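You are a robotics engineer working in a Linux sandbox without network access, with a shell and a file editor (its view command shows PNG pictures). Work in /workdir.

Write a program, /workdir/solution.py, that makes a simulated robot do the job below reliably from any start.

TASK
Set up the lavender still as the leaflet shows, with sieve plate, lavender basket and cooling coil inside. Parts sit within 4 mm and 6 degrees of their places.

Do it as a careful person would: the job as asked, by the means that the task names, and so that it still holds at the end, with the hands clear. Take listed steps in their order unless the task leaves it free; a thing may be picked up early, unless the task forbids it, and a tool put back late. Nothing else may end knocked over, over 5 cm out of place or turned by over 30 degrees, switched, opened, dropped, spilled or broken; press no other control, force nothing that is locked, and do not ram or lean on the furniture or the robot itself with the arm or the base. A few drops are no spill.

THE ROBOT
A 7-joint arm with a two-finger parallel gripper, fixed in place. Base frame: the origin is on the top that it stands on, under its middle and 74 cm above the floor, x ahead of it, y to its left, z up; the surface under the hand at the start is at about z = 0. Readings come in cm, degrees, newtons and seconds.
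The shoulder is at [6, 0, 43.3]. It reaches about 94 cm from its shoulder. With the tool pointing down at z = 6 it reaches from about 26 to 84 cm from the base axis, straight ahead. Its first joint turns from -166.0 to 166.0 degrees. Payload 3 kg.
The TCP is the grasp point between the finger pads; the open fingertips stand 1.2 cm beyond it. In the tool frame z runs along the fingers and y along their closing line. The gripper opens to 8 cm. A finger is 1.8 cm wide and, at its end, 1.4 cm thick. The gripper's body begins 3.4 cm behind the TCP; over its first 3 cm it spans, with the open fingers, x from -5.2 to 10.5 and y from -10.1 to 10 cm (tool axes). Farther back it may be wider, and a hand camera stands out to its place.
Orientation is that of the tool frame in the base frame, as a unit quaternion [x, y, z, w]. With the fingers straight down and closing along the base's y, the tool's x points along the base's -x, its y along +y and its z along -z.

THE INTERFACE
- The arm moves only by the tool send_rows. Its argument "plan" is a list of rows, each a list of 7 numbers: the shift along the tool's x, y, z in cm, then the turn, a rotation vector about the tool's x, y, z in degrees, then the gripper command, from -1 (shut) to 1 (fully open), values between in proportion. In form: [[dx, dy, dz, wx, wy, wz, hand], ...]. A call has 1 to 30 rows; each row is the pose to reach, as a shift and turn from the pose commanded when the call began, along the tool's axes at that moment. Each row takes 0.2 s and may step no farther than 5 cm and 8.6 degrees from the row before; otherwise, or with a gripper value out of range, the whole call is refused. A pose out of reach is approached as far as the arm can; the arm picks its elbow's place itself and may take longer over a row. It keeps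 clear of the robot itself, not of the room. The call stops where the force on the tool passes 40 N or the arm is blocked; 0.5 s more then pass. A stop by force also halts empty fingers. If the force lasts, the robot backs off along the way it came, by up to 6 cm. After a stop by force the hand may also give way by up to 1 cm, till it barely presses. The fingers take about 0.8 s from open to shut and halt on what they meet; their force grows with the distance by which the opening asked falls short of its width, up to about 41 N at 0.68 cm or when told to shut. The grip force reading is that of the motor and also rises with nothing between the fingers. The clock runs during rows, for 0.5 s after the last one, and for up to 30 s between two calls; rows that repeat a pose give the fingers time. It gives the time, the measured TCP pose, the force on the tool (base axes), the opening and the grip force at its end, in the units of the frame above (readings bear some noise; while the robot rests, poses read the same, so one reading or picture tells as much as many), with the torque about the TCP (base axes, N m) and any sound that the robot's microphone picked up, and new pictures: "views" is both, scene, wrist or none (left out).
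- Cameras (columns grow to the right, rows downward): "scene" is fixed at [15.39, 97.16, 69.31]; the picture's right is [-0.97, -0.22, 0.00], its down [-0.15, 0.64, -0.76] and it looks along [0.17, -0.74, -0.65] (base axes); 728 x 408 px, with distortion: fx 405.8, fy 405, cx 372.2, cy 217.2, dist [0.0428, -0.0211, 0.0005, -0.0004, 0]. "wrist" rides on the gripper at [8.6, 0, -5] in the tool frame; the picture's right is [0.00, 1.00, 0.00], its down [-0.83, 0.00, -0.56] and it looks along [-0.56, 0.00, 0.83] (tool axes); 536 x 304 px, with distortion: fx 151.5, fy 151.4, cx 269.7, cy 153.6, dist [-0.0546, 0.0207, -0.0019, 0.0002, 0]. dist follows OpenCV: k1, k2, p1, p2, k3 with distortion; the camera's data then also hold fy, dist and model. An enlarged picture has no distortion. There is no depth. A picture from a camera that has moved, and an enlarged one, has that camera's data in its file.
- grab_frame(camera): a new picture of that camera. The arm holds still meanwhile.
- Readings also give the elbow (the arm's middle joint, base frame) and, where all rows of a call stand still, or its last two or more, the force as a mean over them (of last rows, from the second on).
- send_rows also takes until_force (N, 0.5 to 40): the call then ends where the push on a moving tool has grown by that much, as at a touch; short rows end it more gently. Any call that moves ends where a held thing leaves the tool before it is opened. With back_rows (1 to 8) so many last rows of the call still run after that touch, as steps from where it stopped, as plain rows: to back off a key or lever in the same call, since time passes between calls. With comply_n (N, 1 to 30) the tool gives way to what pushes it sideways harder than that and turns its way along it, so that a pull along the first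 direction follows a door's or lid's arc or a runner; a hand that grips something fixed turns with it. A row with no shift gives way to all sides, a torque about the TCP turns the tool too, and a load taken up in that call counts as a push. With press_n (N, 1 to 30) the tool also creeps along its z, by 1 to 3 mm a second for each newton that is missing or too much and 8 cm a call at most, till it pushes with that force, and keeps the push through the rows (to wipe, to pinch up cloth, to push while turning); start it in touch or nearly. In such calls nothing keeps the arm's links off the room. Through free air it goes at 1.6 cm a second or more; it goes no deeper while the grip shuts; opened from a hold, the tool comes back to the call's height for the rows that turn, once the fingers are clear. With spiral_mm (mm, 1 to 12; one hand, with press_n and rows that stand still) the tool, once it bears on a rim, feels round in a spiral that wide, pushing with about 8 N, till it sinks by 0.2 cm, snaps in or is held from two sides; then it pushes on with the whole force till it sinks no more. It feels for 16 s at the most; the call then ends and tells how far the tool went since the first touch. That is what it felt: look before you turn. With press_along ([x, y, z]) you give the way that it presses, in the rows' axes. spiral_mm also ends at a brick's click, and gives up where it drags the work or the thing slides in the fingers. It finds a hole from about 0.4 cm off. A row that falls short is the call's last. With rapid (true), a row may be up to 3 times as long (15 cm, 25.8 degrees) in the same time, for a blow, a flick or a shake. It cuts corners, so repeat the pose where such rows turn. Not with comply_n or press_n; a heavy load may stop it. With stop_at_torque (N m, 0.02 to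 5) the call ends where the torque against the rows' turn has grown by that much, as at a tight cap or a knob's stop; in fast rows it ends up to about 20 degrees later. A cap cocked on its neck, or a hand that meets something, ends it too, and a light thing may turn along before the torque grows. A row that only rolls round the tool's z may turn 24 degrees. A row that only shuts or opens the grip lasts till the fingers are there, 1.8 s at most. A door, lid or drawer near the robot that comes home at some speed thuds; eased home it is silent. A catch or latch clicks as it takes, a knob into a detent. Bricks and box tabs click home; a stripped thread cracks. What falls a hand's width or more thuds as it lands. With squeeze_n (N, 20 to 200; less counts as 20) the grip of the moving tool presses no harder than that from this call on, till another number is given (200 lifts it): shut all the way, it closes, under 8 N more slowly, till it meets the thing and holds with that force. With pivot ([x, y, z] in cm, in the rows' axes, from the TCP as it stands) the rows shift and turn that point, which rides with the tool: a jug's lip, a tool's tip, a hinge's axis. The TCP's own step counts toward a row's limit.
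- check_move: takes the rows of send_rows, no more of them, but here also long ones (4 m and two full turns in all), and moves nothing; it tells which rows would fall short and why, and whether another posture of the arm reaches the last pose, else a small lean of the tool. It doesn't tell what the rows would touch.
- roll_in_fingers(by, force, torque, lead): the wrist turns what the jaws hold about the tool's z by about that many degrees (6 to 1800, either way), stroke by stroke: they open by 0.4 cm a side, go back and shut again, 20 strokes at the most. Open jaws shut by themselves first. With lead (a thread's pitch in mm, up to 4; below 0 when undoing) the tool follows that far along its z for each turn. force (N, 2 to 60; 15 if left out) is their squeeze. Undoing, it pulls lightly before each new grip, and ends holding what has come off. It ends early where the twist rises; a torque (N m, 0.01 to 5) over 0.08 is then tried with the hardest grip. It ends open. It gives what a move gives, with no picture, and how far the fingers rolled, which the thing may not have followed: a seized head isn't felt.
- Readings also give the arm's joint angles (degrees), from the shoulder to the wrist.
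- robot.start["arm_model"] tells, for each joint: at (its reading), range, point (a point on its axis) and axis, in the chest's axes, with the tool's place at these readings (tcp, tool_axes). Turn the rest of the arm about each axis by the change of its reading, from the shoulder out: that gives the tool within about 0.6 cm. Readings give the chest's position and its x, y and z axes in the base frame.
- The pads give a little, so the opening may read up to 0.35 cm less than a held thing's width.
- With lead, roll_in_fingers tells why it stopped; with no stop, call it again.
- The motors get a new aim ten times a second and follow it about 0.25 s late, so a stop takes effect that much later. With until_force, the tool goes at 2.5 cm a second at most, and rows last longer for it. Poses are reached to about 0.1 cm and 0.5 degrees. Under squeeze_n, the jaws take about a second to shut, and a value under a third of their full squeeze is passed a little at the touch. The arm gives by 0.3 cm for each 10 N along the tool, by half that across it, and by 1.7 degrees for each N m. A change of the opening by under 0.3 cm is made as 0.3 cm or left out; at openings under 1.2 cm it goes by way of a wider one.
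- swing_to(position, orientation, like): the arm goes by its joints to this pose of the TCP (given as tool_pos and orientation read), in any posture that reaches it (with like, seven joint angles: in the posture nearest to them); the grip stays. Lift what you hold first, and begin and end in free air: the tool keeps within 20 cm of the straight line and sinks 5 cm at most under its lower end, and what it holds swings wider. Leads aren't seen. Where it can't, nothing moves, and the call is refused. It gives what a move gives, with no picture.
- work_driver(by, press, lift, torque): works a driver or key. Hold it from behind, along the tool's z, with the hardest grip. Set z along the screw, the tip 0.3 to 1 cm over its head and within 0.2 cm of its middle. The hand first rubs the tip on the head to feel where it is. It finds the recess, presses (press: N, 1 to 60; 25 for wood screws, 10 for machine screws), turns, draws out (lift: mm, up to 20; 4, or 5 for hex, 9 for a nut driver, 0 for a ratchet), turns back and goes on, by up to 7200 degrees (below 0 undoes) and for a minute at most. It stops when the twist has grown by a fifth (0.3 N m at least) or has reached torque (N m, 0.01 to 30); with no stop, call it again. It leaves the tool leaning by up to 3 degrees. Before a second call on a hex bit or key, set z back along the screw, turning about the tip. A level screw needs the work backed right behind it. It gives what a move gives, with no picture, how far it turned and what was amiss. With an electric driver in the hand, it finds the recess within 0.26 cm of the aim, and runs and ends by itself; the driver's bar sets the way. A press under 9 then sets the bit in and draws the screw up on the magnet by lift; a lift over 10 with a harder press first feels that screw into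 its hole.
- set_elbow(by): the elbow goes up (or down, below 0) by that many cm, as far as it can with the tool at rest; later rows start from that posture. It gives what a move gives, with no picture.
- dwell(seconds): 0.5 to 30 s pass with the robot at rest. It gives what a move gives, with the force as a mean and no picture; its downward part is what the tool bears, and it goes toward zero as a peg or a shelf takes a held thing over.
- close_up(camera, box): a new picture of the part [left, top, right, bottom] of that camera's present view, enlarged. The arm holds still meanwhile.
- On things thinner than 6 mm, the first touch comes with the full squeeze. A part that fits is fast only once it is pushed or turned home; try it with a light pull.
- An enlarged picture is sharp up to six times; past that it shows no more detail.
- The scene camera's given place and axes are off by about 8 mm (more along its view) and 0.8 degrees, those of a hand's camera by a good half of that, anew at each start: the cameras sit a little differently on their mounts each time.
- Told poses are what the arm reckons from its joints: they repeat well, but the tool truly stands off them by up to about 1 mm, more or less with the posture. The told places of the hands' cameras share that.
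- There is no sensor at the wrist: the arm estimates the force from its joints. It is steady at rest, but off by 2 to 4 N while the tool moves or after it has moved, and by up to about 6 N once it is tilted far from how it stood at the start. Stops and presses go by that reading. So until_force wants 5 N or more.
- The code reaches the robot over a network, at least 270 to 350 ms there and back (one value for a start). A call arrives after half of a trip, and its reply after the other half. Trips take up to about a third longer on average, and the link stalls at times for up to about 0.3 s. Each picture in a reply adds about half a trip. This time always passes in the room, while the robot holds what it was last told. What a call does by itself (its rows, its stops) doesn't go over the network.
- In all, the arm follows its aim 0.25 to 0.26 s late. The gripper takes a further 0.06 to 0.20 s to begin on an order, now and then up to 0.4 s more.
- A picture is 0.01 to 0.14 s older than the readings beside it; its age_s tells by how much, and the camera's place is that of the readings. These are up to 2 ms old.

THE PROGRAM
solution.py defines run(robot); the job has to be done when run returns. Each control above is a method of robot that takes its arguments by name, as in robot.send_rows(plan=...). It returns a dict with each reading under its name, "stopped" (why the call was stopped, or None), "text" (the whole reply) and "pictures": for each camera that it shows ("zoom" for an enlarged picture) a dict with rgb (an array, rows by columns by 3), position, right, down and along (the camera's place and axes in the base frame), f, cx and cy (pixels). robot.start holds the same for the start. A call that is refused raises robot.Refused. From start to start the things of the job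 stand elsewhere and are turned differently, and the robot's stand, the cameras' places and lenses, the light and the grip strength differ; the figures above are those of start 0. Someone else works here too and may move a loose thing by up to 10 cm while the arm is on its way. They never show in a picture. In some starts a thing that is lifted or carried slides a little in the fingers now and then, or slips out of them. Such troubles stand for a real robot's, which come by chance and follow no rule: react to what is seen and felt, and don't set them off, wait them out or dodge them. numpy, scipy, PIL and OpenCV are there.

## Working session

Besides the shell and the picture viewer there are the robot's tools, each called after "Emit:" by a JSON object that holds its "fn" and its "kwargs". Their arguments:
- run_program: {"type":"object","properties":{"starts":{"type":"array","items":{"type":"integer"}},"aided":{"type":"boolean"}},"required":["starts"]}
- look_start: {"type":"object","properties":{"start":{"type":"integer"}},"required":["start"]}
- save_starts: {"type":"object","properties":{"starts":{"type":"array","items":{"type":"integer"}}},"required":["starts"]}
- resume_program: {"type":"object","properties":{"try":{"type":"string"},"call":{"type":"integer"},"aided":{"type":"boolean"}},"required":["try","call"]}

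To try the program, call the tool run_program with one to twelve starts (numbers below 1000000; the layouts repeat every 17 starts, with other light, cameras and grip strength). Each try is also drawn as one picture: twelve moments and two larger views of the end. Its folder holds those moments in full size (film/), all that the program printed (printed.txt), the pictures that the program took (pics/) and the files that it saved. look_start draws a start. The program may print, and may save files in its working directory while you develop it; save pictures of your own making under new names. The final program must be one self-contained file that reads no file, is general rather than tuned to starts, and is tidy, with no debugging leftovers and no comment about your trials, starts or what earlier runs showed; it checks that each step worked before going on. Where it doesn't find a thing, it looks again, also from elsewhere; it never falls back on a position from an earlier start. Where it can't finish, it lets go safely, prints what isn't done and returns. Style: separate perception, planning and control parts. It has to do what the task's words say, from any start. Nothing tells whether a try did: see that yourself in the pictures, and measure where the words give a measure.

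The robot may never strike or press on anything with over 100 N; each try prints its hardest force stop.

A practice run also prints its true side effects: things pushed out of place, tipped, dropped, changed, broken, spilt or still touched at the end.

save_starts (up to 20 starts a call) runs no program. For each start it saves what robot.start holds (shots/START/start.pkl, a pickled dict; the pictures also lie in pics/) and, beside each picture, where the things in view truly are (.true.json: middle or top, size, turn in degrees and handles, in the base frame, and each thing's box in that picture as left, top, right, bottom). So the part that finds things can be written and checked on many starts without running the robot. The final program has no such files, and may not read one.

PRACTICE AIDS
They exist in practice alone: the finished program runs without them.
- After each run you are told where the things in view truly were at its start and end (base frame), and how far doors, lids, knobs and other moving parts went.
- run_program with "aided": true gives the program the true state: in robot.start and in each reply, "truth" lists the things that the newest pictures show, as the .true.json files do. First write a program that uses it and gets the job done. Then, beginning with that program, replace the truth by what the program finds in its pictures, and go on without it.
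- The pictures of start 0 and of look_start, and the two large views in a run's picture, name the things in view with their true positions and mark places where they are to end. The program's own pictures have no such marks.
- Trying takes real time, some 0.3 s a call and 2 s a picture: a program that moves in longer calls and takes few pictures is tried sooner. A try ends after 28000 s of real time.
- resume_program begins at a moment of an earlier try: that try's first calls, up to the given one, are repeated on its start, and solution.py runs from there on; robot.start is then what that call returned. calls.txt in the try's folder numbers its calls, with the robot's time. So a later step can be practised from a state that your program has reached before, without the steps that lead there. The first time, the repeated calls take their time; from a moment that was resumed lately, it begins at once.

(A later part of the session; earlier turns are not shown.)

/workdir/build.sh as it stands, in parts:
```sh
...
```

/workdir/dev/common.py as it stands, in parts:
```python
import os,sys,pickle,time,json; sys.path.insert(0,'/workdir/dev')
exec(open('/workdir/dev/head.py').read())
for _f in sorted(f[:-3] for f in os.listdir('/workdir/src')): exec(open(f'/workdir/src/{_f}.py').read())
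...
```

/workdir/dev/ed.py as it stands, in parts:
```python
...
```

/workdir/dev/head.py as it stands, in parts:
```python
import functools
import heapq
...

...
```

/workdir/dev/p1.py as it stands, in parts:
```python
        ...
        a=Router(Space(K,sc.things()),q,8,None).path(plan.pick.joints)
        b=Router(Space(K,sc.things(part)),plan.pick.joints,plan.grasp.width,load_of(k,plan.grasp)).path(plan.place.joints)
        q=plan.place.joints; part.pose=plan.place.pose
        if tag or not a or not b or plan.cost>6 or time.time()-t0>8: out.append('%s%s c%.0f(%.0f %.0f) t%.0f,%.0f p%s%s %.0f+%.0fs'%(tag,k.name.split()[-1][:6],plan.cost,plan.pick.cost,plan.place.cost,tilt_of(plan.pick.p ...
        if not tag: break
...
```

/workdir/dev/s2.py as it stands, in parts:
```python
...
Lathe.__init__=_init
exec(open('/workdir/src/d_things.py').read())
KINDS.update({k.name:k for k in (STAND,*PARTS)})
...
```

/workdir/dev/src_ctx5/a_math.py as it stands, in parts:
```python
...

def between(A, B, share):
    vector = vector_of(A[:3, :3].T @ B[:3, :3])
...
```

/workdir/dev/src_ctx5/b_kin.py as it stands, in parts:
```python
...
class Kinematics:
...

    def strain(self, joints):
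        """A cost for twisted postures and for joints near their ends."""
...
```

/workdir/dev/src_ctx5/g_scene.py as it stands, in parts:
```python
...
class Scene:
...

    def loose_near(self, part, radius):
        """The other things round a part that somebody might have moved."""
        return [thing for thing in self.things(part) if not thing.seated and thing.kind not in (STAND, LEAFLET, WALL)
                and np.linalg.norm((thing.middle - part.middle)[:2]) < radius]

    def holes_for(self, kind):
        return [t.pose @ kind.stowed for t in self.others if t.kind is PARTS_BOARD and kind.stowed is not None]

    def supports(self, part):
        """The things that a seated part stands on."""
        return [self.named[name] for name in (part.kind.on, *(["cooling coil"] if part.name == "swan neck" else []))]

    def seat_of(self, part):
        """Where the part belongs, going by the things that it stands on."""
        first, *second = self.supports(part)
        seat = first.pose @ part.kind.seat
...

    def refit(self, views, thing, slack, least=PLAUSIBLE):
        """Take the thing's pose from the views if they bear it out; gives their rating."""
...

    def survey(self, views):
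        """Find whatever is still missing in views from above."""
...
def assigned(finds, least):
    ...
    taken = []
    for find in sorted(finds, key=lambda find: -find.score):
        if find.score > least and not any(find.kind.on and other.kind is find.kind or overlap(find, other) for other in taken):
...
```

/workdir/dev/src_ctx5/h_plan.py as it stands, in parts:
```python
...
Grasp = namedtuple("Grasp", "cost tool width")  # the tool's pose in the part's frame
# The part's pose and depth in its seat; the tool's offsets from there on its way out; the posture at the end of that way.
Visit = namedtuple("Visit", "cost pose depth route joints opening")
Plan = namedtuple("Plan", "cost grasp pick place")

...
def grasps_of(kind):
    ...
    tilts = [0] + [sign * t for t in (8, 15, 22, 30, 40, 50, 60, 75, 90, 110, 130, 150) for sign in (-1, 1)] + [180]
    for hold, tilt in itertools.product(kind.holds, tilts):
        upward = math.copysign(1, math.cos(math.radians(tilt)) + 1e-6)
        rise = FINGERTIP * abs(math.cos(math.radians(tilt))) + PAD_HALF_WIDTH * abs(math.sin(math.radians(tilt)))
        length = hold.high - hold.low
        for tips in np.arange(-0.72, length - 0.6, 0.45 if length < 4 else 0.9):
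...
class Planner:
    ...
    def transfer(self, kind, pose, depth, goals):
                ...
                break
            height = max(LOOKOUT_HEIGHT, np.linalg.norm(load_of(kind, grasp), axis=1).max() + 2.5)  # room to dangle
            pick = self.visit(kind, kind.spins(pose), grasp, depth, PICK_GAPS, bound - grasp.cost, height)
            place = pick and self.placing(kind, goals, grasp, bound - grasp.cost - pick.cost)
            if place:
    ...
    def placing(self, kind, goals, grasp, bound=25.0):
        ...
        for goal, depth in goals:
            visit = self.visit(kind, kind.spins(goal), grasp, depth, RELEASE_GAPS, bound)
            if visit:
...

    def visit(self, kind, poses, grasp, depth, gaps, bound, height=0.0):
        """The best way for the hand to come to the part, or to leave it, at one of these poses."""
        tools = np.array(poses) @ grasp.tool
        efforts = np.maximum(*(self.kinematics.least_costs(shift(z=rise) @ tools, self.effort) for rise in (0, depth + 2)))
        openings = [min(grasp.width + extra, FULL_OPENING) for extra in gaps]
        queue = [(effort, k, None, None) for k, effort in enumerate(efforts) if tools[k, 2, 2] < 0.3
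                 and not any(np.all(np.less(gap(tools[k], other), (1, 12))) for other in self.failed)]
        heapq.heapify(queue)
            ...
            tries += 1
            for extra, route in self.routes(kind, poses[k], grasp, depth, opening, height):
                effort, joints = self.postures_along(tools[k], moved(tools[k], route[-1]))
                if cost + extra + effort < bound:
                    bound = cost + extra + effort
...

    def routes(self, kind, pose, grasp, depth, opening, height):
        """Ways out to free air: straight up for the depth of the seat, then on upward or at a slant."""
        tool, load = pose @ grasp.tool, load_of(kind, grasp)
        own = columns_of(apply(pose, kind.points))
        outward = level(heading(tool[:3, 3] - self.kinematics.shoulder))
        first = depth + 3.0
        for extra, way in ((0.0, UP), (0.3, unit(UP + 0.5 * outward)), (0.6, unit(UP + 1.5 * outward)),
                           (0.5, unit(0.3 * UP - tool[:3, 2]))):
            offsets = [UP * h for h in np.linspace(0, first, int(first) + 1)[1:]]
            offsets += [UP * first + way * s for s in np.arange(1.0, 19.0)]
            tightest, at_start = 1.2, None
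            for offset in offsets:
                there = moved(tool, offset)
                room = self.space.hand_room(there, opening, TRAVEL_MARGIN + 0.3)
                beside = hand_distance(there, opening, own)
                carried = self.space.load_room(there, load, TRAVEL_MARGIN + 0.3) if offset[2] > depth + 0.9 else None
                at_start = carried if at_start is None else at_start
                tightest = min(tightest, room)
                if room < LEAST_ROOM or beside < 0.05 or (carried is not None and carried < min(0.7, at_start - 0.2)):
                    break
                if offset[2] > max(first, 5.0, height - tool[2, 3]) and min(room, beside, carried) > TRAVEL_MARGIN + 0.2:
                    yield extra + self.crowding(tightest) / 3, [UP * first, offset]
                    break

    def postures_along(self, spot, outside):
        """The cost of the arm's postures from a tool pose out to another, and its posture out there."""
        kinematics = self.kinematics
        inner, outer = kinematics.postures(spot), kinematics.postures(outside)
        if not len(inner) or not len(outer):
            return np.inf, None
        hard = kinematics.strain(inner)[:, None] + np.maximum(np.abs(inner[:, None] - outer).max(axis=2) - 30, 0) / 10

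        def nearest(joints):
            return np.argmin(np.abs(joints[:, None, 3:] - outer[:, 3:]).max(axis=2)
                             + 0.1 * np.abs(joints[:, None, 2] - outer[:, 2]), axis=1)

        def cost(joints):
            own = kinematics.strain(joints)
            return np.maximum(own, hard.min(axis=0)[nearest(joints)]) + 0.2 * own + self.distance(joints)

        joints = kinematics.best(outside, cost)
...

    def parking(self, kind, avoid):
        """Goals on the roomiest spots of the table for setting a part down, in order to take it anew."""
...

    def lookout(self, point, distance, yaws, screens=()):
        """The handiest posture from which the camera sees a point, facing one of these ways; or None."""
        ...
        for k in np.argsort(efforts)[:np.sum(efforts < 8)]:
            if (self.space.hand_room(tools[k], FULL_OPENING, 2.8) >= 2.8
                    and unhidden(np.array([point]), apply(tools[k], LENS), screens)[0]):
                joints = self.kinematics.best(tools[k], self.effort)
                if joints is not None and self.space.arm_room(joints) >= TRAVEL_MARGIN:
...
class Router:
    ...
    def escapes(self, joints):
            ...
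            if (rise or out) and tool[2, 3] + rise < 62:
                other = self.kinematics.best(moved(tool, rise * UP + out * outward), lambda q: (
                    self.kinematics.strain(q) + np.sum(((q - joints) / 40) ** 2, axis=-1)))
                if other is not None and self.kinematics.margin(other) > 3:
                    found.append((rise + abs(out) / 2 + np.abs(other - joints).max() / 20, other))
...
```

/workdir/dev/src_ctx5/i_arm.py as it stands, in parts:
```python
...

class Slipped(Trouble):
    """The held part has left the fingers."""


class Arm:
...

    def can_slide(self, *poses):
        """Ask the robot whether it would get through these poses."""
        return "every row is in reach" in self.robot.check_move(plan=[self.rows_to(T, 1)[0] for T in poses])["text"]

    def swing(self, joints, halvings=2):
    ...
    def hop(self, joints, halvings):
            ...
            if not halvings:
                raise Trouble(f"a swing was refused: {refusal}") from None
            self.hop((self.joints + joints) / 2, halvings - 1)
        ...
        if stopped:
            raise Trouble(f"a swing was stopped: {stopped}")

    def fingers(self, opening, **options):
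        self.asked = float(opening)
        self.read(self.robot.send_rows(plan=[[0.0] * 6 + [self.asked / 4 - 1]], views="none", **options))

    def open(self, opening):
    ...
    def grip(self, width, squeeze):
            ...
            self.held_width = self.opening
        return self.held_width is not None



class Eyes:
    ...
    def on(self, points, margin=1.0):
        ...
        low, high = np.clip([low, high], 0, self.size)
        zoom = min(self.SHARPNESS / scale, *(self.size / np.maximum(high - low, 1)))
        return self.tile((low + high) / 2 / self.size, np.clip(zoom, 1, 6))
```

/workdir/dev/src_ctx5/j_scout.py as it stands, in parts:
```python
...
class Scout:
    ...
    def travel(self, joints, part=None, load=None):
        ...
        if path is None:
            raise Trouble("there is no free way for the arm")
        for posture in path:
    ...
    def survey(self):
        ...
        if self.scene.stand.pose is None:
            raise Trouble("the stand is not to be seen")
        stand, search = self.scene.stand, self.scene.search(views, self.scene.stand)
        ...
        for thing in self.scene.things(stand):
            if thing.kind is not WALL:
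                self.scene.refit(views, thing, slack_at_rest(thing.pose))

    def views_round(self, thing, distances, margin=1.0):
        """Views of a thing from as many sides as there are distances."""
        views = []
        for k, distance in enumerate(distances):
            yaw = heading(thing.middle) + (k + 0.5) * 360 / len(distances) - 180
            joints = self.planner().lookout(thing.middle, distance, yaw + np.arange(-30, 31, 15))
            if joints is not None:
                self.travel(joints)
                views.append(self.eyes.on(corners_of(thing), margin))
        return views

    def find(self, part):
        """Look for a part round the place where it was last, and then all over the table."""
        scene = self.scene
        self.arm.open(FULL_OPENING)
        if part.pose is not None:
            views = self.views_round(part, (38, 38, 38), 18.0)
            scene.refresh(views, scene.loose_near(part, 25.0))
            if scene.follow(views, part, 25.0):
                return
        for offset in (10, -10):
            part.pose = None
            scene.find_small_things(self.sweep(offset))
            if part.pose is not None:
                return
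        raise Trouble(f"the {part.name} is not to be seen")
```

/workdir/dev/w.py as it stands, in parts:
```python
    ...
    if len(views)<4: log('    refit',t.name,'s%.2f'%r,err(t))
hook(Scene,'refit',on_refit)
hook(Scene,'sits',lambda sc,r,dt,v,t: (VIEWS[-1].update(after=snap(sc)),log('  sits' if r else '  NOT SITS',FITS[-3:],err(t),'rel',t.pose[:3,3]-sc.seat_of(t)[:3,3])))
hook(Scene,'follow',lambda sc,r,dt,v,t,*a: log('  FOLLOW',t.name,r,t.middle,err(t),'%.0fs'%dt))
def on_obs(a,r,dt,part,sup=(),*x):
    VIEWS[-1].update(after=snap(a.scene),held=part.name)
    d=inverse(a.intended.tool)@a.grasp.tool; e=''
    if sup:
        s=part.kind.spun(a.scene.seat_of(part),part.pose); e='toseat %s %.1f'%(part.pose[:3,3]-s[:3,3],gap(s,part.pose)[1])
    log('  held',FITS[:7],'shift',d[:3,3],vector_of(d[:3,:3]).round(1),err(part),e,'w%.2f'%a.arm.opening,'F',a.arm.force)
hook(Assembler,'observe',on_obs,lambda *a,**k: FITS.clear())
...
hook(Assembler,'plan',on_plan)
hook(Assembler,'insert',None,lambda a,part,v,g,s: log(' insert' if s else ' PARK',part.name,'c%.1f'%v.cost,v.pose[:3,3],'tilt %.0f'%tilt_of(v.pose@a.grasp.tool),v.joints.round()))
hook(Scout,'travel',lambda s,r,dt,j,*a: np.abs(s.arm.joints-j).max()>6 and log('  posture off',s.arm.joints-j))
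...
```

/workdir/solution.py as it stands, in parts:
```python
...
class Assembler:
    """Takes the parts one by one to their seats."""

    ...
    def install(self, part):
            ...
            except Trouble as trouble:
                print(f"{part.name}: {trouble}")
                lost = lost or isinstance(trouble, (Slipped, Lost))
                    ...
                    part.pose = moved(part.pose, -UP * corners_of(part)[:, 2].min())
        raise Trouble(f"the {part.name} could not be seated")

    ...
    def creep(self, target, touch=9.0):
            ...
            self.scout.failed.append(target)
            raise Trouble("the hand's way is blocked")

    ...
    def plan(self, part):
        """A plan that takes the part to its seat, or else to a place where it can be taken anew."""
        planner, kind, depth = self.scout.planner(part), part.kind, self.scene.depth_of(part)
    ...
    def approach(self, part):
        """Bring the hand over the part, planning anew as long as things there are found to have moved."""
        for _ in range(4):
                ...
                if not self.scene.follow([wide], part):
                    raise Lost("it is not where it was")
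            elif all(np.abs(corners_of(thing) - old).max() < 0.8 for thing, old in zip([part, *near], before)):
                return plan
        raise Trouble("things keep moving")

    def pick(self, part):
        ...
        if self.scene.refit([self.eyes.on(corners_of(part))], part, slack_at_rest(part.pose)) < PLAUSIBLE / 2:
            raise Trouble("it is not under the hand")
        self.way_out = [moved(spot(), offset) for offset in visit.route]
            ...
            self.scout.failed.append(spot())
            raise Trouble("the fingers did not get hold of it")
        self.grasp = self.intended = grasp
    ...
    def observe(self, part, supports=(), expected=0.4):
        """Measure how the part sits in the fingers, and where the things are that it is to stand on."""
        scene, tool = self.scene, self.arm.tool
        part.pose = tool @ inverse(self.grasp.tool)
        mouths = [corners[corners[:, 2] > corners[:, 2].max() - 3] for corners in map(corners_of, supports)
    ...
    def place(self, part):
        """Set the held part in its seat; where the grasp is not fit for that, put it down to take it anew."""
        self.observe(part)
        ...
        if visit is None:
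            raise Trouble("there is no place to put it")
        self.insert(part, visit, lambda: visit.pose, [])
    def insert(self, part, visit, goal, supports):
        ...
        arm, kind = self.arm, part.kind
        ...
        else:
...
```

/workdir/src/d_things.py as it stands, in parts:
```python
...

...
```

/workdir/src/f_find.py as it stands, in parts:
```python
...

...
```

```bash
cd /workdir && export OMP_NUM_THREADS=1 && cat > dev/t.py <<'E'
from ed import edit
s=open('/workdir/src/g_scene.py').read()
a=s.index('    def loose_near('); b=s.index('    def holes_for(')
s=s[:a]+'''    def loose_near(self, part, radius):
        """The other things round a part that somebody might have moved."""
        return [thing for thing in self.things(part) if not thing.seated and thing.kind not in (LEAFLET, WALL)
                and np.linalg.norm((thing.middle - part.middle)[:2]) < radius]

    def riders(self, thing):
        """The parts that stand on a board."""
        return [part for part in self.things(thing) if part.kind.on and ground_under(part.middle, [thing])]

    def move(self, thing, pose):
        for part in self.riders(thing):
            part.pose = pose @ inverse(thing.pose) @ part.pose
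        thing.pose = pose

'''+s[b:]
a=s.index('    def refit('); b=s.index('    def survey(')
s=s[:a]+'''    def refit(self, views, thing):
        """Take the thing's pose from the views if they bear it out; gives their rating."""
        find = self.search(views, thing).again(thing.kind, thing.pose, slack_at_rest(thing.pose))
        if find.score > PLAUSIBLE:
            thing.pose = find.pose
        return find.score

    def touch_up(self, views, thing):
        """Correct the pose of a thing that has not moved; tells whether the views show it."""
        find = self.search(views, thing).fitted(thing.kind, thing.pose, SEATED)
        if find.score > FAINT:
            thing.pose = find.pose
        return find.score > FAINT

    def refresh(self, views, things):
        """Check those of the things that are well in view, and follow any that has left its place."""
        for thing in things:
            search = self.search(views, thing)
            if search.share_in_view(thing.kind, thing.pose) > 0.6:
                find = search.again(thing.kind, thing.pose, slack_at_rest(thing.pose))
                if find.score < FAINT:
                    self.follow(views, thing)
                elif find.score > CONVINCING and not thing.kind.alike(thing.pose, find.pose, 0.3, 3):
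                    self.move(thing, find.pose)

    def follow(self, views, thing):
        """Look for a thing round the place where it was; tells whether it is found."""
        for guess in self.guesses(views, thing, thing.middle, 14.0)[:1]:
            if guess.score > PLAUSIBLE + 0.05:
                self.move(thing, guess.pose)
                return True
        return False

    def guesses(self, views, thing, centre, radius):
        """Where the thing may be at rest within `radius` of a point, the likeliest first."""
        kind = thing.kind
        search = self.search(views, thing, *self.riders(thing))
        finds = [find for height in ((0, BOARD_TOP) if kind.on else (0,))
                 for find in search.candidates(kind, (0, *kind.rests), (*centre[:2], height), radius)]
        return ranked(finds + [search.again(kind, hole, RESTING) for hole in self.holes_for(kind)])

    def sits(self, views, part):
        """Whether the views show the part in its seat; if so, it counts as seated."""
        search, kind = self.search(views, part), part.kind
        seat = kind.spun(self.seat_of(part), part.pose)
        find = simplest_of([search.fitted(kind, seat, RESTING), search.again(kind, seat, LOOSE)], 0.75)
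        off = apply(find.pose, kind.body.middle) - apply(seat, kind.body.middle)
        part.seated = find.score > PLAUSIBLE - 0.05 and abs(off[2]) < 0.3 and kind.alike(seat, find.pose, 0.5, 4)
        if part.seated:
            part.pose = frame([*find.pose[:2, 3], seat[2, 3]]) @ turn(z=heading(find.pose[:3, 0]))
        return part.seated

    def examine(self, views, part):
        """Find a part, however it lies, in close views of the place where it should be; tells whether it is there."""
        search, kind = self.search(views, part), part.kind
        if self.depth_of(part) == kind.depth and self.sits(views, part):
            return True
        finds = [search.again(kind, part.pose, slack_at_rest(part.pose)), *self.guesses(views, part, part.middle, 5.0)]
        rest = best_of(finds)
        finds = [rest, search.again(kind, rest.pose, LOOSE), search.again(kind, part.pose, LOOSE)]
        if best_of(finds).score < CONVINCING:
            points = [part.middle] + [apply(rest.pose, kind.body.middle)] * (rest.score > FAINT)
            finds += [search.tumbled(kind, point + UP) for point in points]
        find = simplest_of(finds, 0.8)
        if find.score > PLAUSIBLE:
            part.pose = find.pose
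        return find.score > PLAUSIBLE

'''+s[b:]
s=s.replace("for find in sorted(finds, key=lambda find: -find.score):","for find in ranked(finds):")
open('/workdir/src/g_scene.py','w').write(s)
edit('f_find.py',('PLAUSIBLE, CONVINCING = 0.3, 0.5','FAINT, PLAUSIBLE, CONVINCING = 0.15, 0.3, 0.5'))
edit('d_things.py',('''    def attitudes(''','''    def alike(self, first, second, distance, angle):
        """Whether it looks the same in two poses, to within this distance of its middle and this angle."""
        centred = [pose @ frame(self.body.middle) for pose in (self.spun(first, second), second)]
        return close(*centred, distance, angle)

    def attitudes('''))
edit('a_math.py',('''def between(''','''def close(A, B, distance, angle):
    return bool(np.all(np.less(gap(A, B), (distance, angle))))


def between('''))
edit('h_plan.py',
('''# The part's pose and depth in its seat; the tool's offsets from there on its way out; the posture at the end of that way.
Visit = namedtuple("Visit", "cost pose depth route joints opening")
''','''# The tool's offsets at which it is past a seat's mouth, in free air with the part, and in free air without it.
Route = namedtuple("Route", "mouth loaded empty")
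# The part's pose and its depth in the seat there; the way in and out, and the posture in which that way begins.
Visit = namedtuple("Visit", "cost pose depth route joints opening")
'''),
('''    for hold, tilt in itertools.product(kind.holds, tilts):
''','''    for hold, tilt in itertools.product(kind.holds, tilts):
        if hold.blind[0] < tilt < hold.blind[1]:
            continue
'''),
('''            height = max(LOOKOUT_HEIGHT, np.linalg.norm(load_of(kind, grasp), axis=1).max() + 2.5)  # room to dangle
            pick = self.visit(kind, kind.spins(pose), grasp, depth, PICK_GAPS, bound - grasp.cost, height)
''','''            pick = self.visit(kind, pose, depth, grasp, bound - grasp.cost, picking=True)
'''),
('self.visit(kind, kind.spins(goal), grasp, depth, RELEASE_GAPS, bound)','self.visit(kind, goal, depth, grasp, bound, picking=False)'),
('''    def visit(self, kind, poses, grasp, depth, gaps, bound, height=0.0):
        """The best way for the hand to come to the part, or to leave it, at one of these poses."""
        tools''','''    def visit(self, kind, pose, depth, grasp, bound, picking):
        """The best way for the hand to take the part from a pose or to leave it there, if it costs under `bound`."""
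        poses = kind.spins(pose)
        tools'''),
('for extra in gaps]','for extra in (PICK_GAPS if picking else RELEASE_GAPS)]'),
('not any(np.all(np.less(gap(tools[k], other), (1, 12))) for other in self.failed)]','not any(close(tools[k], other, 1, 12) for other in self.failed)]'),
('''            for extra, route in self.routes(kind, poses[k], grasp, depth, opening, height):
                effort, joints = self.postures_along(tools[k], moved(tools[k], route[-1]))
''','''            for extra, route in self.routes(kind, poses[k], grasp, depth, opening, LOOKOUT_HEIGHT * picking):
                effort, joints = self.postures_along(tools[k], route, picking)
'''),
)
s=open('/workdir/src/h_plan.py').read()
a=s.index('    def routes('); b=s.index('    def parking(')
s=s[:a]+'''    def routes(self, kind, pose, grasp, depth, opening, height):
        """Ways out to free air, with their costs: straight up out of the seat, then on upward or at a slant.

        The empty hand goes up to `height`, and a part that might swing down in the fingers gets room to hang."""
        tool, load = pose @ grasp.tool, load_of(kind, grasp)
        own, free = columns_of(apply(pose, kind.points)), TRAVEL_MARGIN + 0.2
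        lever = abs(np.cross(apply(pose, kind.weight) - tool[:3, 3], UP) @ tool[:3, 1])
        hanging = np.linalg.norm(load, axis=1).max() + free if lever > 1.5 else 0.0
        outward = level(heading(tool[:3, 3] - self.kinematics.shoulder))
        mouth = UP * (depth + 2.5)
        for extra, way in ((0.0, UP), (0.3, unit(UP + 0.5 * outward)), (0.6, unit(UP + 1.5 * outward)),
                           (0.5, unit(0.3 * UP - tool[:3, 2]))):
            offsets = [*np.linspace(0 * mouth, mouth, int(mouth[2]) + 2)[1:], *(mouth + way * s for s in range(1, 20))]
            tightest, at_start, loaded = 1.2, None, None
            for offset in offsets:
                there = moved(tool, offset)
                room, beside = self.space.hand_room(there, opening, free + 0.1), hand_distance(there, opening, own)
                tightest = min(tightest, room)
                if room < LEAST_ROOM or beside < 0.05:
                    break
                if offset[2] < depth + 0.8:
                    continue
                carried = self.space.load_room(there, load, free + 0.1)
                at_start = carried if at_start is None else at_start
                if carried < min(0.7, at_start - 0.2):
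                    break
                if loaded is None and offset[2] >= mouth[2] and min(room, carried) > free and there[2, 3] > hanging:
                    loaded = offset
                if loaded is not None and min(room, beside) > free and offset[2] > max(5.0, height - tool[2, 3]):
                    yield extra + self.crowding(tightest) / 3, Route(mouth, loaded, offset)
                    break

    def postures_along(self, spot, route, picking):
        """The cost of the arm's postures along a route from a tool pose, and the posture in which to come in."""
        kinematics, outside = self.kinematics, moved(spot, route.empty)
        inner, outer = kinematics.postures(spot), kinematics.postures(outside)
        if not len(inner) or not len(outer):
            return np.inf, None
        hard = kinematics.strain(inner)[:, None] + np.maximum(np.abs(inner[:, None] - outer).max(axis=2) - 30, 0) / 10

        def nearest(joints):
            return np.argmin(np.abs(joints[:, None, 3:] - outer[:, 3:]).max(axis=2)
                             + 0.1 * np.abs(joints[:, None, 2] - outer[:, 2]), axis=1)

        def cost(joints):
            own = kinematics.strain(joints)
            return np.maximum(own, hard.min(axis=0)[nearest(joints)]) + 0.2 * own + self.distance(joints)

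        joints = kinematics.best(outside, cost)
        within = inner[hard[:, nearest(joints[None])[0]].argmin()]
        entry = joints if picking else kinematics.nearest(moved(spot, route.loaded), joints)
        if entry is None or self.space.arm_room(within) < 1.0 or self.space.arm_room(entry) < TRAVEL_MARGIN:
            return np.inf, None
        return cost(joints[None])[0], entry

'''+s[b:]
open('/workdir/src/h_plan.py','w').write(s)
edit('h_plan.py',
('def lookout(self, point, distance, yaws, screens=()):','def lookout(self, point, distance, yaws):'),
('''            if (self.space.hand_room(tools[k], FULL_OPENING, 2.8) >= 2.8
                    and unhidden(np.array([point]), apply(tools[k], LENS), screens)[0]):
''','''            if self.space.hand_room(tools[k], FULL_OPENING, 2.8) >= 2.8:
'''),
('''                other = self.kinematics.best(moved(tool, rise * UP + out * outward), lambda q: (
                    self.kinematics.strain(q) + np.sum(((q - joints) / 40) ** 2, axis=-1)))
''','''                other = self.kinematics.nearest(moved(tool, rise * UP + out * outward), joints, 40)
'''))
edit('b_kin.py',('''    def strain(''','''    def nearest(self, T, joints, leeway=12):
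        """The easiest posture at T that keeps within about `leeway` of these joint angles, or None."""
        return self.best(T, lambda q: self.strain(q) + np.sum(((q - joints) / leeway) ** 2, axis=-1))

    def strain('''))
edit('i_arm.py',
('''class Slipped(Trouble):
    """The held part has left the fingers."""
''','''class Blocked(Trouble):
    """The hand cannot get where it was to go."""


class Lost(Trouble):
    """The part is not where it was thought to be."""


class Slipped(Lost):
    """The held part has left the fingers."""
'''),
('raise Trouble(f"a swing was refused','raise Blocked(f"a swing was refused'),
('raise Trouble(f"a swing was stopped','raise Blocked(f"a swing was stopped'),
('''    def can_slide(self, *poses):
        """Ask the robot whether it would get through these poses."""
        return "every row is in reach" in self.robot.check_move(plan=[self.rows_to(T, 1)[0] for T in poses])["text"]
''','''    def can_slide(self, target):
        """Ask the robot whether it would get there in a straight line."""
        return "every row is in reach" in self.robot.check_move(plan=self.rows_to(target, 1))["text"]

    def feel_in(self, force):
        """Bear down on a rim and feel round for the way in."""
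        self.read(self.robot.send_rows(plan=self.rows_to(self.tool, 5), press_n=force, spiral_mm=4,
                                       press_along=(-self.tool[2, :3]).tolist(), views="none"))
'''),
('''        self.read(self.robot.send_rows(plan=[[0.0] * 6 + [self.asked / 4 - 1]], views="none", **options))
''','''        self.read(self.robot.send_rows(plan=self.rows_to(self.tool, 1), views="none", **options))
'''),
('''        zoom = min(self.SHARPNESS / scale, *(self.size / np.maximum(high - low, 1)))
''','''        nearest = self.matrix[0, 0] / np.linalg.norm(seen, axis=1).min()
        zoom = min(self.SHARPNESS / max(scale, nearest / 1.25), *(self.size / np.maximum(high - low, 1)))
'''),
('''        return self.held_width is not None


''','''        return self.held_width is not None

'''))
s=open('/workdir/src/j_scout.py').read()
a=s.index('    def views_round(')
s=s[:a]+'''    def views_round(self, thing, distances, margin=1.0):
        """Views of a thing from as many sides as there are distances, as far as the hand can get there."""
        views = []
        for k, distance in enumerate(distances):
            yaw = heading(thing.middle) + (k + 0.5) * 360 / len(distances) - 180
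            joints = self.planner().lookout(thing.middle, distance, yaw + np.arange(-30, 31, 15))
            if joints is not None:
                with contextlib.suppress(Blocked):
                    self.travel(joints)
                    self.arm.open(FULL_OPENING)
                    views.append(self.eyes.on(corners_of(thing), margin))
        return views

    def find(self, part):
        """Look for a part where it should be, then round that place, then all over the table; tells if it is found."""
        scene = self.scene
        if part.pose is not None:
            if self.verify(part, [part.pose]):
                return True
            views = self.views_round(part, (38, 38, 38), 18.0)
            scene.refresh(views, scene.loose_near(part, 25.0))
            if self.verify(part, self.likeliest(scene.guesses(views, part, part.middle, 25.0))):
                return True
        for offset in (10, -10):
            part.pose = None
            if self.verify(part, self.likeliest(scene.guesses(self.sweep(offset), part, np.zeros(3), 88.0))):
                return True
        return False

    @staticmethod
    def likeliest(guesses):
        return [guess.pose for guess in guesses[:3] if guess.score > FAINT]

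    def verify(self, part, poses):
        """Look closely at these places in turn, till the part is seen at one of them."""
        before = part.pose
        for part.pose in poses:
            if self.scene.examine(self.views_round(part, (23, 23, 23), 5.0), part):
                return True
        part.pose = before
        return False
'''
open('/workdir/src/j_scout.py','w').write(s)
edit('j_scout.py',('raise Trouble("there is no free way','raise Blocked("there is no free way'),
('''            if thing.kind is not WALL:
                self.scene.refit(views, thing, slack_at_rest(thing.pose))''','''            if thing.kind is not WALL:
                self.scene.refit(views, thing)'''))
edit('/workdir/dev/head.py',('import functools','import contextlib\nimport functools'))
E
cd dev && python3 t.py && cat > ../src/k_job.py <<'E'
# ======================================================================
# Control: the job
# ======================================================================

class Assembler:
    """Takes the parts one by one to their seats."""

    SQUEEZE = 45.0
    ATTEMPTS = 10

    def __init__(self, robot):
        self.scout = Scout(robot)
        self.arm, self.eyes, self.scene = self.scout.arm, self.scout.eyes, self.scout.scene
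        self.grasp = self.intended = None  # how the part sits in the fingers, and how it was meant to
        self.aim = None  # the tool pose that the hand is making for
        self.way_out = []  # tool poses that lead back to free air

    def assemble(self):
        self.scout.survey()
        for part in self.scene.parts:
            try:
                self.install(part)
            except Trouble:
                self.let_go(part)
                raise
        self.inspect()

    def install(self, part):
        """Seat a part; after a mishap, look what has become of it and try anew."""
        lost = part.pose is None
        self.scout.failed.clear()
        for _ in range(self.ATTEMPTS):
            try:
                self.back_out()
                if lost and not self.scout.find(part):
                    break
                lost = False
                if not part.seated:
                    if self.grasp is None:
                        self.pick(part)
                    self.place(part)
                if part.seated:
                    return
            except Trouble as trouble:
                print(f"{part.name}: {trouble}")
                lost = lost or isinstance(trouble, Lost)
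                if isinstance(trouble, Slipped):
                    self.note_fall(part)
                elif isinstance(trouble, Blocked) and self.aim is not None:
                    self.scout.failed.append(self.aim)
        raise Trouble(f"the {part.name} " + ("is not to be seen" if lost else "could not be seated"))

    def note_fall(self, part):
        """Expect a part that has left the fingers right below them."""
        part.pose, self.grasp = self.arm.tool @ inverse(self.grasp.tool), None
        seat = part.kind.spun(self.scene.seat_of(part), part.pose)
        drop = corners_of(part)[:, 2].min() - ground_under(part.middle, self.scene.things())
        part.pose = seat if math.dist(part.pose[:2, 3], seat[:2, 3]) < 2.5 else moved(part.pose, -UP * drop)

    def back_out(self):
        while self.way_out:
            if not close(self.arm.tool, self.way_out[0], 0.15, 1.0):
                self.arm.slide(self.way_out[0], touch=20.0)
            self.way_out.pop(0)

    def creep(self, target):
        """Slide to a tool pose, and stop at a touch."""
        if not close(self.arm.tool, target, 0.06, 0.5):
            reachable = close(self.arm.tool, target, 1.0, 3.0) or self.arm.can_slide(target)
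            if not (reachable and self.arm.slide(target, touch=9.0)):
                raise Blocked("the hand's way is blocked")

    # ---- picking ----

    def plan(self, part):
        """A plan that takes the part to its seat, or else to a place where it can be taken anew."""
        planner, kind, depth = self.scout.planner(part), part.kind, self.scene.depth_of(part)
        plan = (planner.transfer(kind, part.pose, depth, [(self.scene.seat_of(part), kind.depth)])
                or planner.transfer(kind, part.pose, depth, self.parking(planner, part)))
        if plan is None:
            raise Lost("there is no way to take it as it seems to lie")
        return plan

    def parking(self, planner, part):
        holes = [(hole, HOLE_DEPTH) for hole in self.scene.holes_for(part.kind)]
        return holes + planner.parking(part.kind, part.middle)

    def approach(self, part):
        """Bring the hand over the part, planning anew as long as things there are found to have moved."""
        for _ in range(4):
            plan, near = self.plan(part), self.scene.loose_near(part, 25.0)
            before = {thing: thing.pose for thing in [part, *near]}
            self.aim = plan.pick.pose @ plan.grasp.tool
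            self.scout.travel(plan.pick.joints)
            self.arm.open(plan.pick.opening)
            wide = self.eyes.tile()
            self.scene.refresh([wide], near)
            if self.scene.refit([self.eyes.on(corners_of(part), 2.0)], part) < PLAUSIBLE:
                if not self.scene.follow([wide], part):
                    raise Lost("it is not where it was")
            elif all(thing.kind.alike(thing.pose, pose, 0.7, 6) for thing, pose in before.items()):
                return plan
        raise Trouble("things keep moving")

    def pick(self, part):
        plan = self.approach(part)
        grasp, visit, route = plan.grasp, plan.pick, plan.pick.route

        def spot(offset):
            return moved(part.kind.spun(part.pose, visit.pose) @ grasp.tool, offset)

        self.way_out = [spot(route.empty)]
        self.creep(spot(route.mouth))
        seen = part.pose
        if self.scene.refit([self.eyes.on(corners_of(part))], part) < FAINT or not part.kind.alike(seen, part.pose, 0.7, 6):
            raise Trouble("it is not under the hand")
        self.way_out = [spot(route.mouth), spot(route.empty)]
        self.creep(spot(route.mouth))
        self.creep(spot(0))
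        if not self.arm.grip(grasp.width, self.SQUEEZE):
            self.arm.open(visit.opening)
            raise Blocked("the fingers did not get hold of it")
        self.grasp = self.intended = grasp
        self.way_out = [spot(route.mouth), spot(route.loaded)]
        self.back_out()

    # ---- placing ----

    def observe(self, part, supports=(), expected=0.4):
        """Measure how the part sits in the fingers, and where the things are that it is to stand on.

        Tells whether the first of those things is seen."""
        scene, tool = self.scene, self.arm.tool
        part.pose = tool @ inverse(self.grasp.tool)
        mouths = [corners[corners[:, 2] > corners[:, 2].max() - 3] for corners in map(corners_of, supports)
                  if np.ptp(corners[:, :2], axis=0).max() < 20]
        if supports:
            mouths.append(apply(scene.seat_of(part), part.kind.body.corners))
        views = [self.eyes.on(np.concatenate([corners_of(part), *mouths]))]
        find = scene.search(views, part).in_hand(part.kind, part.pose, tool, expected)
        if find.score < min(expected, PLAUSIBLE):
            wide = scene.search([self.eyes.tile()], part).swung(part.kind, part.pose, tool)
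            find = simplest_of([find, wide], 0.8)
        part.pose = find.pose
        self.grasp = self.grasp._replace(tool=inverse(part.pose) @ tool)
        return all([scene.touch_up(views, thing) for thing in supports][:1])

    def place(self, part):
        """Set the held part in its seat; where the grasp is not fit for that, put it down to take it anew."""
        self.observe(part)
        goals = [(self.scene.seat_of(part), part.kind.depth)]
        visit = self.scout.planner(part).placing(part.kind, goals, self.grasp_for_planning())
        if visit is None:
            self.park(part)
            return
        self.insert(part, visit, self.scene.supports(part))
        if not self.scene.sits([self.eyes.on(corners_of(part), 2.0)], part):
            raise Lost("it is not clearly seen in its seat")

    def park(self, part):
        planner = self.scout.planner(part)
        visit = planner.placing(part.kind, self.parking(planner, part), self.grasp_for_planning())
        if visit is None:
            raise Trouble("there is no place to put it")
        self.insert(part, visit, [])

    def grasp_for_planning(self):
        """The grasp as it was meant, unless it has come out otherwise by more than the plans allow for."""
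        return self.intended if close(self.grasp.tool, self.intended.tool, 0.35, 4) else self.grasp

    def insert(self, part, visit, supports):
        """Carry the part to its goal, line it up at the mouth, lower it and let go."""
        arm, scene, route = self.arm, self.scene, visit.route

        def spot(offset):
            goal = scene.seat_of(part) if supports else visit.pose
            return moved(part.kind.spun(goal, visit.pose) @ self.grasp.tool, offset)

        self.aim = visit.pose @ self.grasp_for_planning().tool
        self.scout.travel(visit.joints, part, load_of(part.kind, self.grasp))
        planned = spot(0)
        if not self.observe(part, supports):
            scene.refresh([self.eyes.tile()], [scene.stand])
        if not close(planned, spot(0), 0.8, 6):
            raise Trouble("it has moved in the fingers, or its seat has")
        self.way_out = [spot(route.loaded)]
        self.creep(spot(route.loaded))
        self.creep(spot(route.mouth))
        self.way_out = [spot(route.mouth), spot(route.loaded)]
        for height in [visit.depth + 0.7] + [1.2] * (visit.depth > 3):
            for _ in range(3):
                self.creep(spot(UP * height))
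                self.observe(part, supports, 0.0)
                if close(arm.tool, spot(UP * height), 0.12, 1.5):
                    break
        self.lower(part, spot)
        self.way_out = [moved(arm.tool, route.mouth), moved(arm.tool, route.empty)]
        arm.open(visit.opening)
        self.grasp = None
        self.back_out()

    def lower(self, part, spot):
        """Lower the part till it bears on something; if that is not yet its seat, feel for the way in."""
        for push in (lambda: self.arm.slide(spot(UP * -0.35), 1.2, 8.0), lambda: self.arm.feel_in(14.0)):
            push()
            self.observe(part, expected=0.0)
            short = self.arm.tool[2, 3] - spot(0)[2, 3]
            if short < 0.35:
                return
        raise Blocked(f"it stopped {short:.1f} cm short of its seat")

    # ---- ending ----

    def inspect(self):
        """Look the still over from all sides; a part that shows there but not in its seat no longer counts as seated."""
        scene = self.scene
        views = self.scout.views_round(scene.named["short column"], (32, 32, 32), 14.0)
        for part in scene.parts:
            if scene.search(views, part).share_in_view(part.kind, part.pose) > 0.7:
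                scene.sits(views, part)

    def let_go(self, part):
        """Put down what is held, and take the hand away."""
        with contextlib.suppress(Trouble):
            self.back_out()
            if self.grasp is not None:
                self.scout.failed.clear()
                self.park(part)
        with contextlib.suppress(Trouble):
            if self.arm.held_width is not None:
                self.way_out.insert(0, self.arm.tool)
                self.arm.slide(moved(self.arm.tool, -UP * self.arm.tool[2, 3]), touch=8.0)
                self.arm.open(min(self.arm.opening + 1.2, FULL_OPENING))
            self.back_out()
            self.arm.slide(moved(self.arm.tool, UP * 6.0))


def run(robot):
    assembler = Assembler(robot)
    try:
        assembler.assemble()
    except (Trouble, robot.Refused) as trouble:
        print(f"Stopped: {trouble}.")
    undone = [part.name for part in assembler.scene.parts if not part.seated]
    print(f"Not in place: {', '.join(undone)}." if undone else "The still is set up.")
E
cd /workdir && ./build.sh && cat > /tmp/fix.py <<'E'
import re
s=open('/workdir/dev/p1.py').read()
s=s.replace("b=Router(Space(K,sc.things(part)),plan.pick.joints,","low=K.nearest(moved(plan.pick.pose@plan.grasp.tool,plan.pick.route.loaded),plan.pick.joints)\n        b=Router(Space(K,sc.things(part)),low,")
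s=s.replace("q=plan.place.joints;","q=K.nearest(moved(plan.place.pose@plan.grasp.tool,plan.place.route.empty),plan.place.joints);")
s=s.replace("if tag or not a","if 'coil' in k.name or tag or not a")
open('/workdir/dev/p1.py','w').write(s)
E
python3 /tmp/fix.py; (python3 dev/p1.py 0 1 2 3 4 5 6 7 8 > v/1.txt 2>&1 & python3 dev/p1.py 9 10 11 12 13 14 15 16 > v/2.txt 2>&1; wait); cat v/1.txt v/2.txt
```

```text
2194 solution.py
0 34s PARK burner c4(2 1) t40,40 p13 3+0s | flask c7(1 6) t8,8 p12 2+0s | ring c7(2 4) t8,8 p12 2+0s | PARK coil c7(0 1) t4,4 p12 3+0s | coil c4(0 1) t11,75 p12 1+0s | neck c9(3 5) t22,22 p32 1+0s
1 16s plate c6(1 4) t30,30 p23 3+0s | coil c4(1 1) t28,60 p22 1+0s
2 25s flask c18(9 7) t15,15 p11 4+0s | PARK funnel c10(5 1) t16,16 p13 2+0s | ring c7(5 0) t30,30 p12 1+0s | PARK coil c7(4 1) t26,26 p21 4+0s | coil c5(1 2) t28,60 p12 2+0s
3 24s flask c12(5 6) t8,8 p13 4+0s | ring c6(1 3) t15,15 p23 3+0s | cooling coil NOPLAN
4 16s flask c6(1 4) t15,15 p22 2+0s | ring c7(1 4) t0,0 p22 1+0s | coil c2(0 1) t22,22 p22 1+0s
5 19s flask c13(8 3) t15,15 p12 4+0s | ring c6(3 2) t15,15 p22 1+0s | coil c2(0 1) t22,22 p22 1+0s
6 32s flask c22(9 11) t15,15 p22 4+0s | funnel c8(1 6) t15,15 p13 3+0s | ring c7(2 4) t8,8 p13 1+0s | coil c5(2 1) t28,60 p22 1+0s | neck c9(4 3) t40,40 p32 2+0s | thermo c6(2 4) t8,8 p22 0+0s
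7 26s flask c11(6 3) t15,15 p12 5+0s | coil c6(3 1) t28,60 p12 1+0s | neck c10(4 4) t48,48 p11 1+0s
8 31s burner c8(3 2) t40,40 p13 2+0s | plate c7(1 5) t22,22 p13 2+0s | flask c11(3 6) t15,15 p13 6+0s | ring c7(1 4) t8,8 p22 2+0s | coil c3(0 1) t47,40 p22 1+0s | neck c7(2 5) t22,22 p12 1+0s
9 26s flask c8(1 7) t8,8 p13 3+0s | funnel c7(3 3) t8,8 p13 1+0s | ring c7(2 4) t8,8 p12 3+0s | coil c7(3 1) t11,75 p23 2+0s | neck c8(1 6) t15,15 p11 1+0s
10 24s flask c12(4 6) t15,15 p16 6+0s | funnel c7(1 4) t15,15 p24 3+1s | ring c7(2 4) t8,8 pNONE5 1+1s | coil c4(0 2) t30,30 p22 2+0s | neck c9(7 0) t37,37 p21 0+0s
11 24s flask c8(2 6) t8,8 p12 2+0s | ring c8(2 4) t8,8 p22 2+0s | coil c4(1 1) t47,40 p22 1+0s | neck c14(4 6) t48,48 p12 2+0s
12 22s flask c7(1 4) t15,15 p11 3+0s | ring c9(3 4) t8,8 p13 2+0s | cooling coil NOPLAN
13 32s flask c14(6 6) t8,8 p13 6+0s | funnel c8(4 3) t8,8 p12 3+0s | ring c7(2 4) t8,8 p13 2+0s | coil c4(1 1) t28,60 p12 1+0s | neck c8(2 5) t22,22 p11 1+0s
14 25s ring c7(4 1) t15,15 p22 0+0s | flask c8(1 6) t8,8 p13 3+0s | ring c9(4 4) t8,8 p22 3+0s | PARK coil c8(1 1) t11,11 p21 4+0s | coil c4(2 1) t46,40 p12 1+0s
15 21s flask c7(1 6) t8,8 p13 2+0s | ring c8(2 4) t8,8 p12 2+0s | coil c8(4 1) t36,50 p22 1+0s | neck c7(2 4) t22,22 p11 1+0s
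16 23s flask c7(1 4) t15,15 p12 3+0s | coil c2(0 1) t15,15 p22 1+0s
```

```bash
cd /workdir && cat > dev/t.py <<'E'
from ed import edit
edit('/workdir/dev/w.py',
("hook(Scene,'refit',on_refit)\n","""hook(Scene,'refit',on_refit)
hook(Scene,'touch_up',lambda sc,r,dt,v,t: log('    support',t.name,FITS[-1],err(t)))
hook(Scene,'move',None,lambda sc,t,p: log('  MOVED',t.name,'from',t.middle,'to',apply(p,t.kind.body.middle)))
hook(Scene,'examine',lambda sc,r,dt,v,t: (VIEWS[-1].update(after=snap(sc)),log('  EXAMINE',t.name,r,len(v),'views best',max(FITS[-30:],default=0),t.middle,err(t),'%.0fs'%dt)),lambda *a: FITS.clear())
hook(Scene,'guesses',lambda sc,r,dt,v,t,c,rad: rad>10 and log('  GUESSES',t.name,rad,[('%.2f'%f.score,apply(f.pose,t.kind.body.middle).round().tolist()) for f in r[:3]],'%.0fs'%dt))
hook(Arm,'feel_in',lambda a,r,dt,f: log('  FEEL',a.tool[:3,3]),lambda a,f: log('  feel from',a.tool[:3,3]))
"""),
("lambda a,part,v,g,s: log(","lambda a,part,v,s: log("),
("def on_obs(a,r,dt,part,sup=(),*x):","def on_obs(a,r,dt,part,sup=(),*x,**k):"),
("    if sup:\n","    if sup or k:\n"),
("FITS[:7]","FITS[:5]"),
)
s=open('/workdir/dev/sum.sh').read().replace("FOLLOW|","FOLLOW|MOVED|EXAMINE|GUESSES|FEEL|"); open('/workdir/dev/sum.sh','w').write(s)
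E
cd dev && python3 t.py && cd .. && ./build.sh dev/w.py && rm -f runs/01[6-9]_start*/views.pkl
```

```text
2306 solution.py
```

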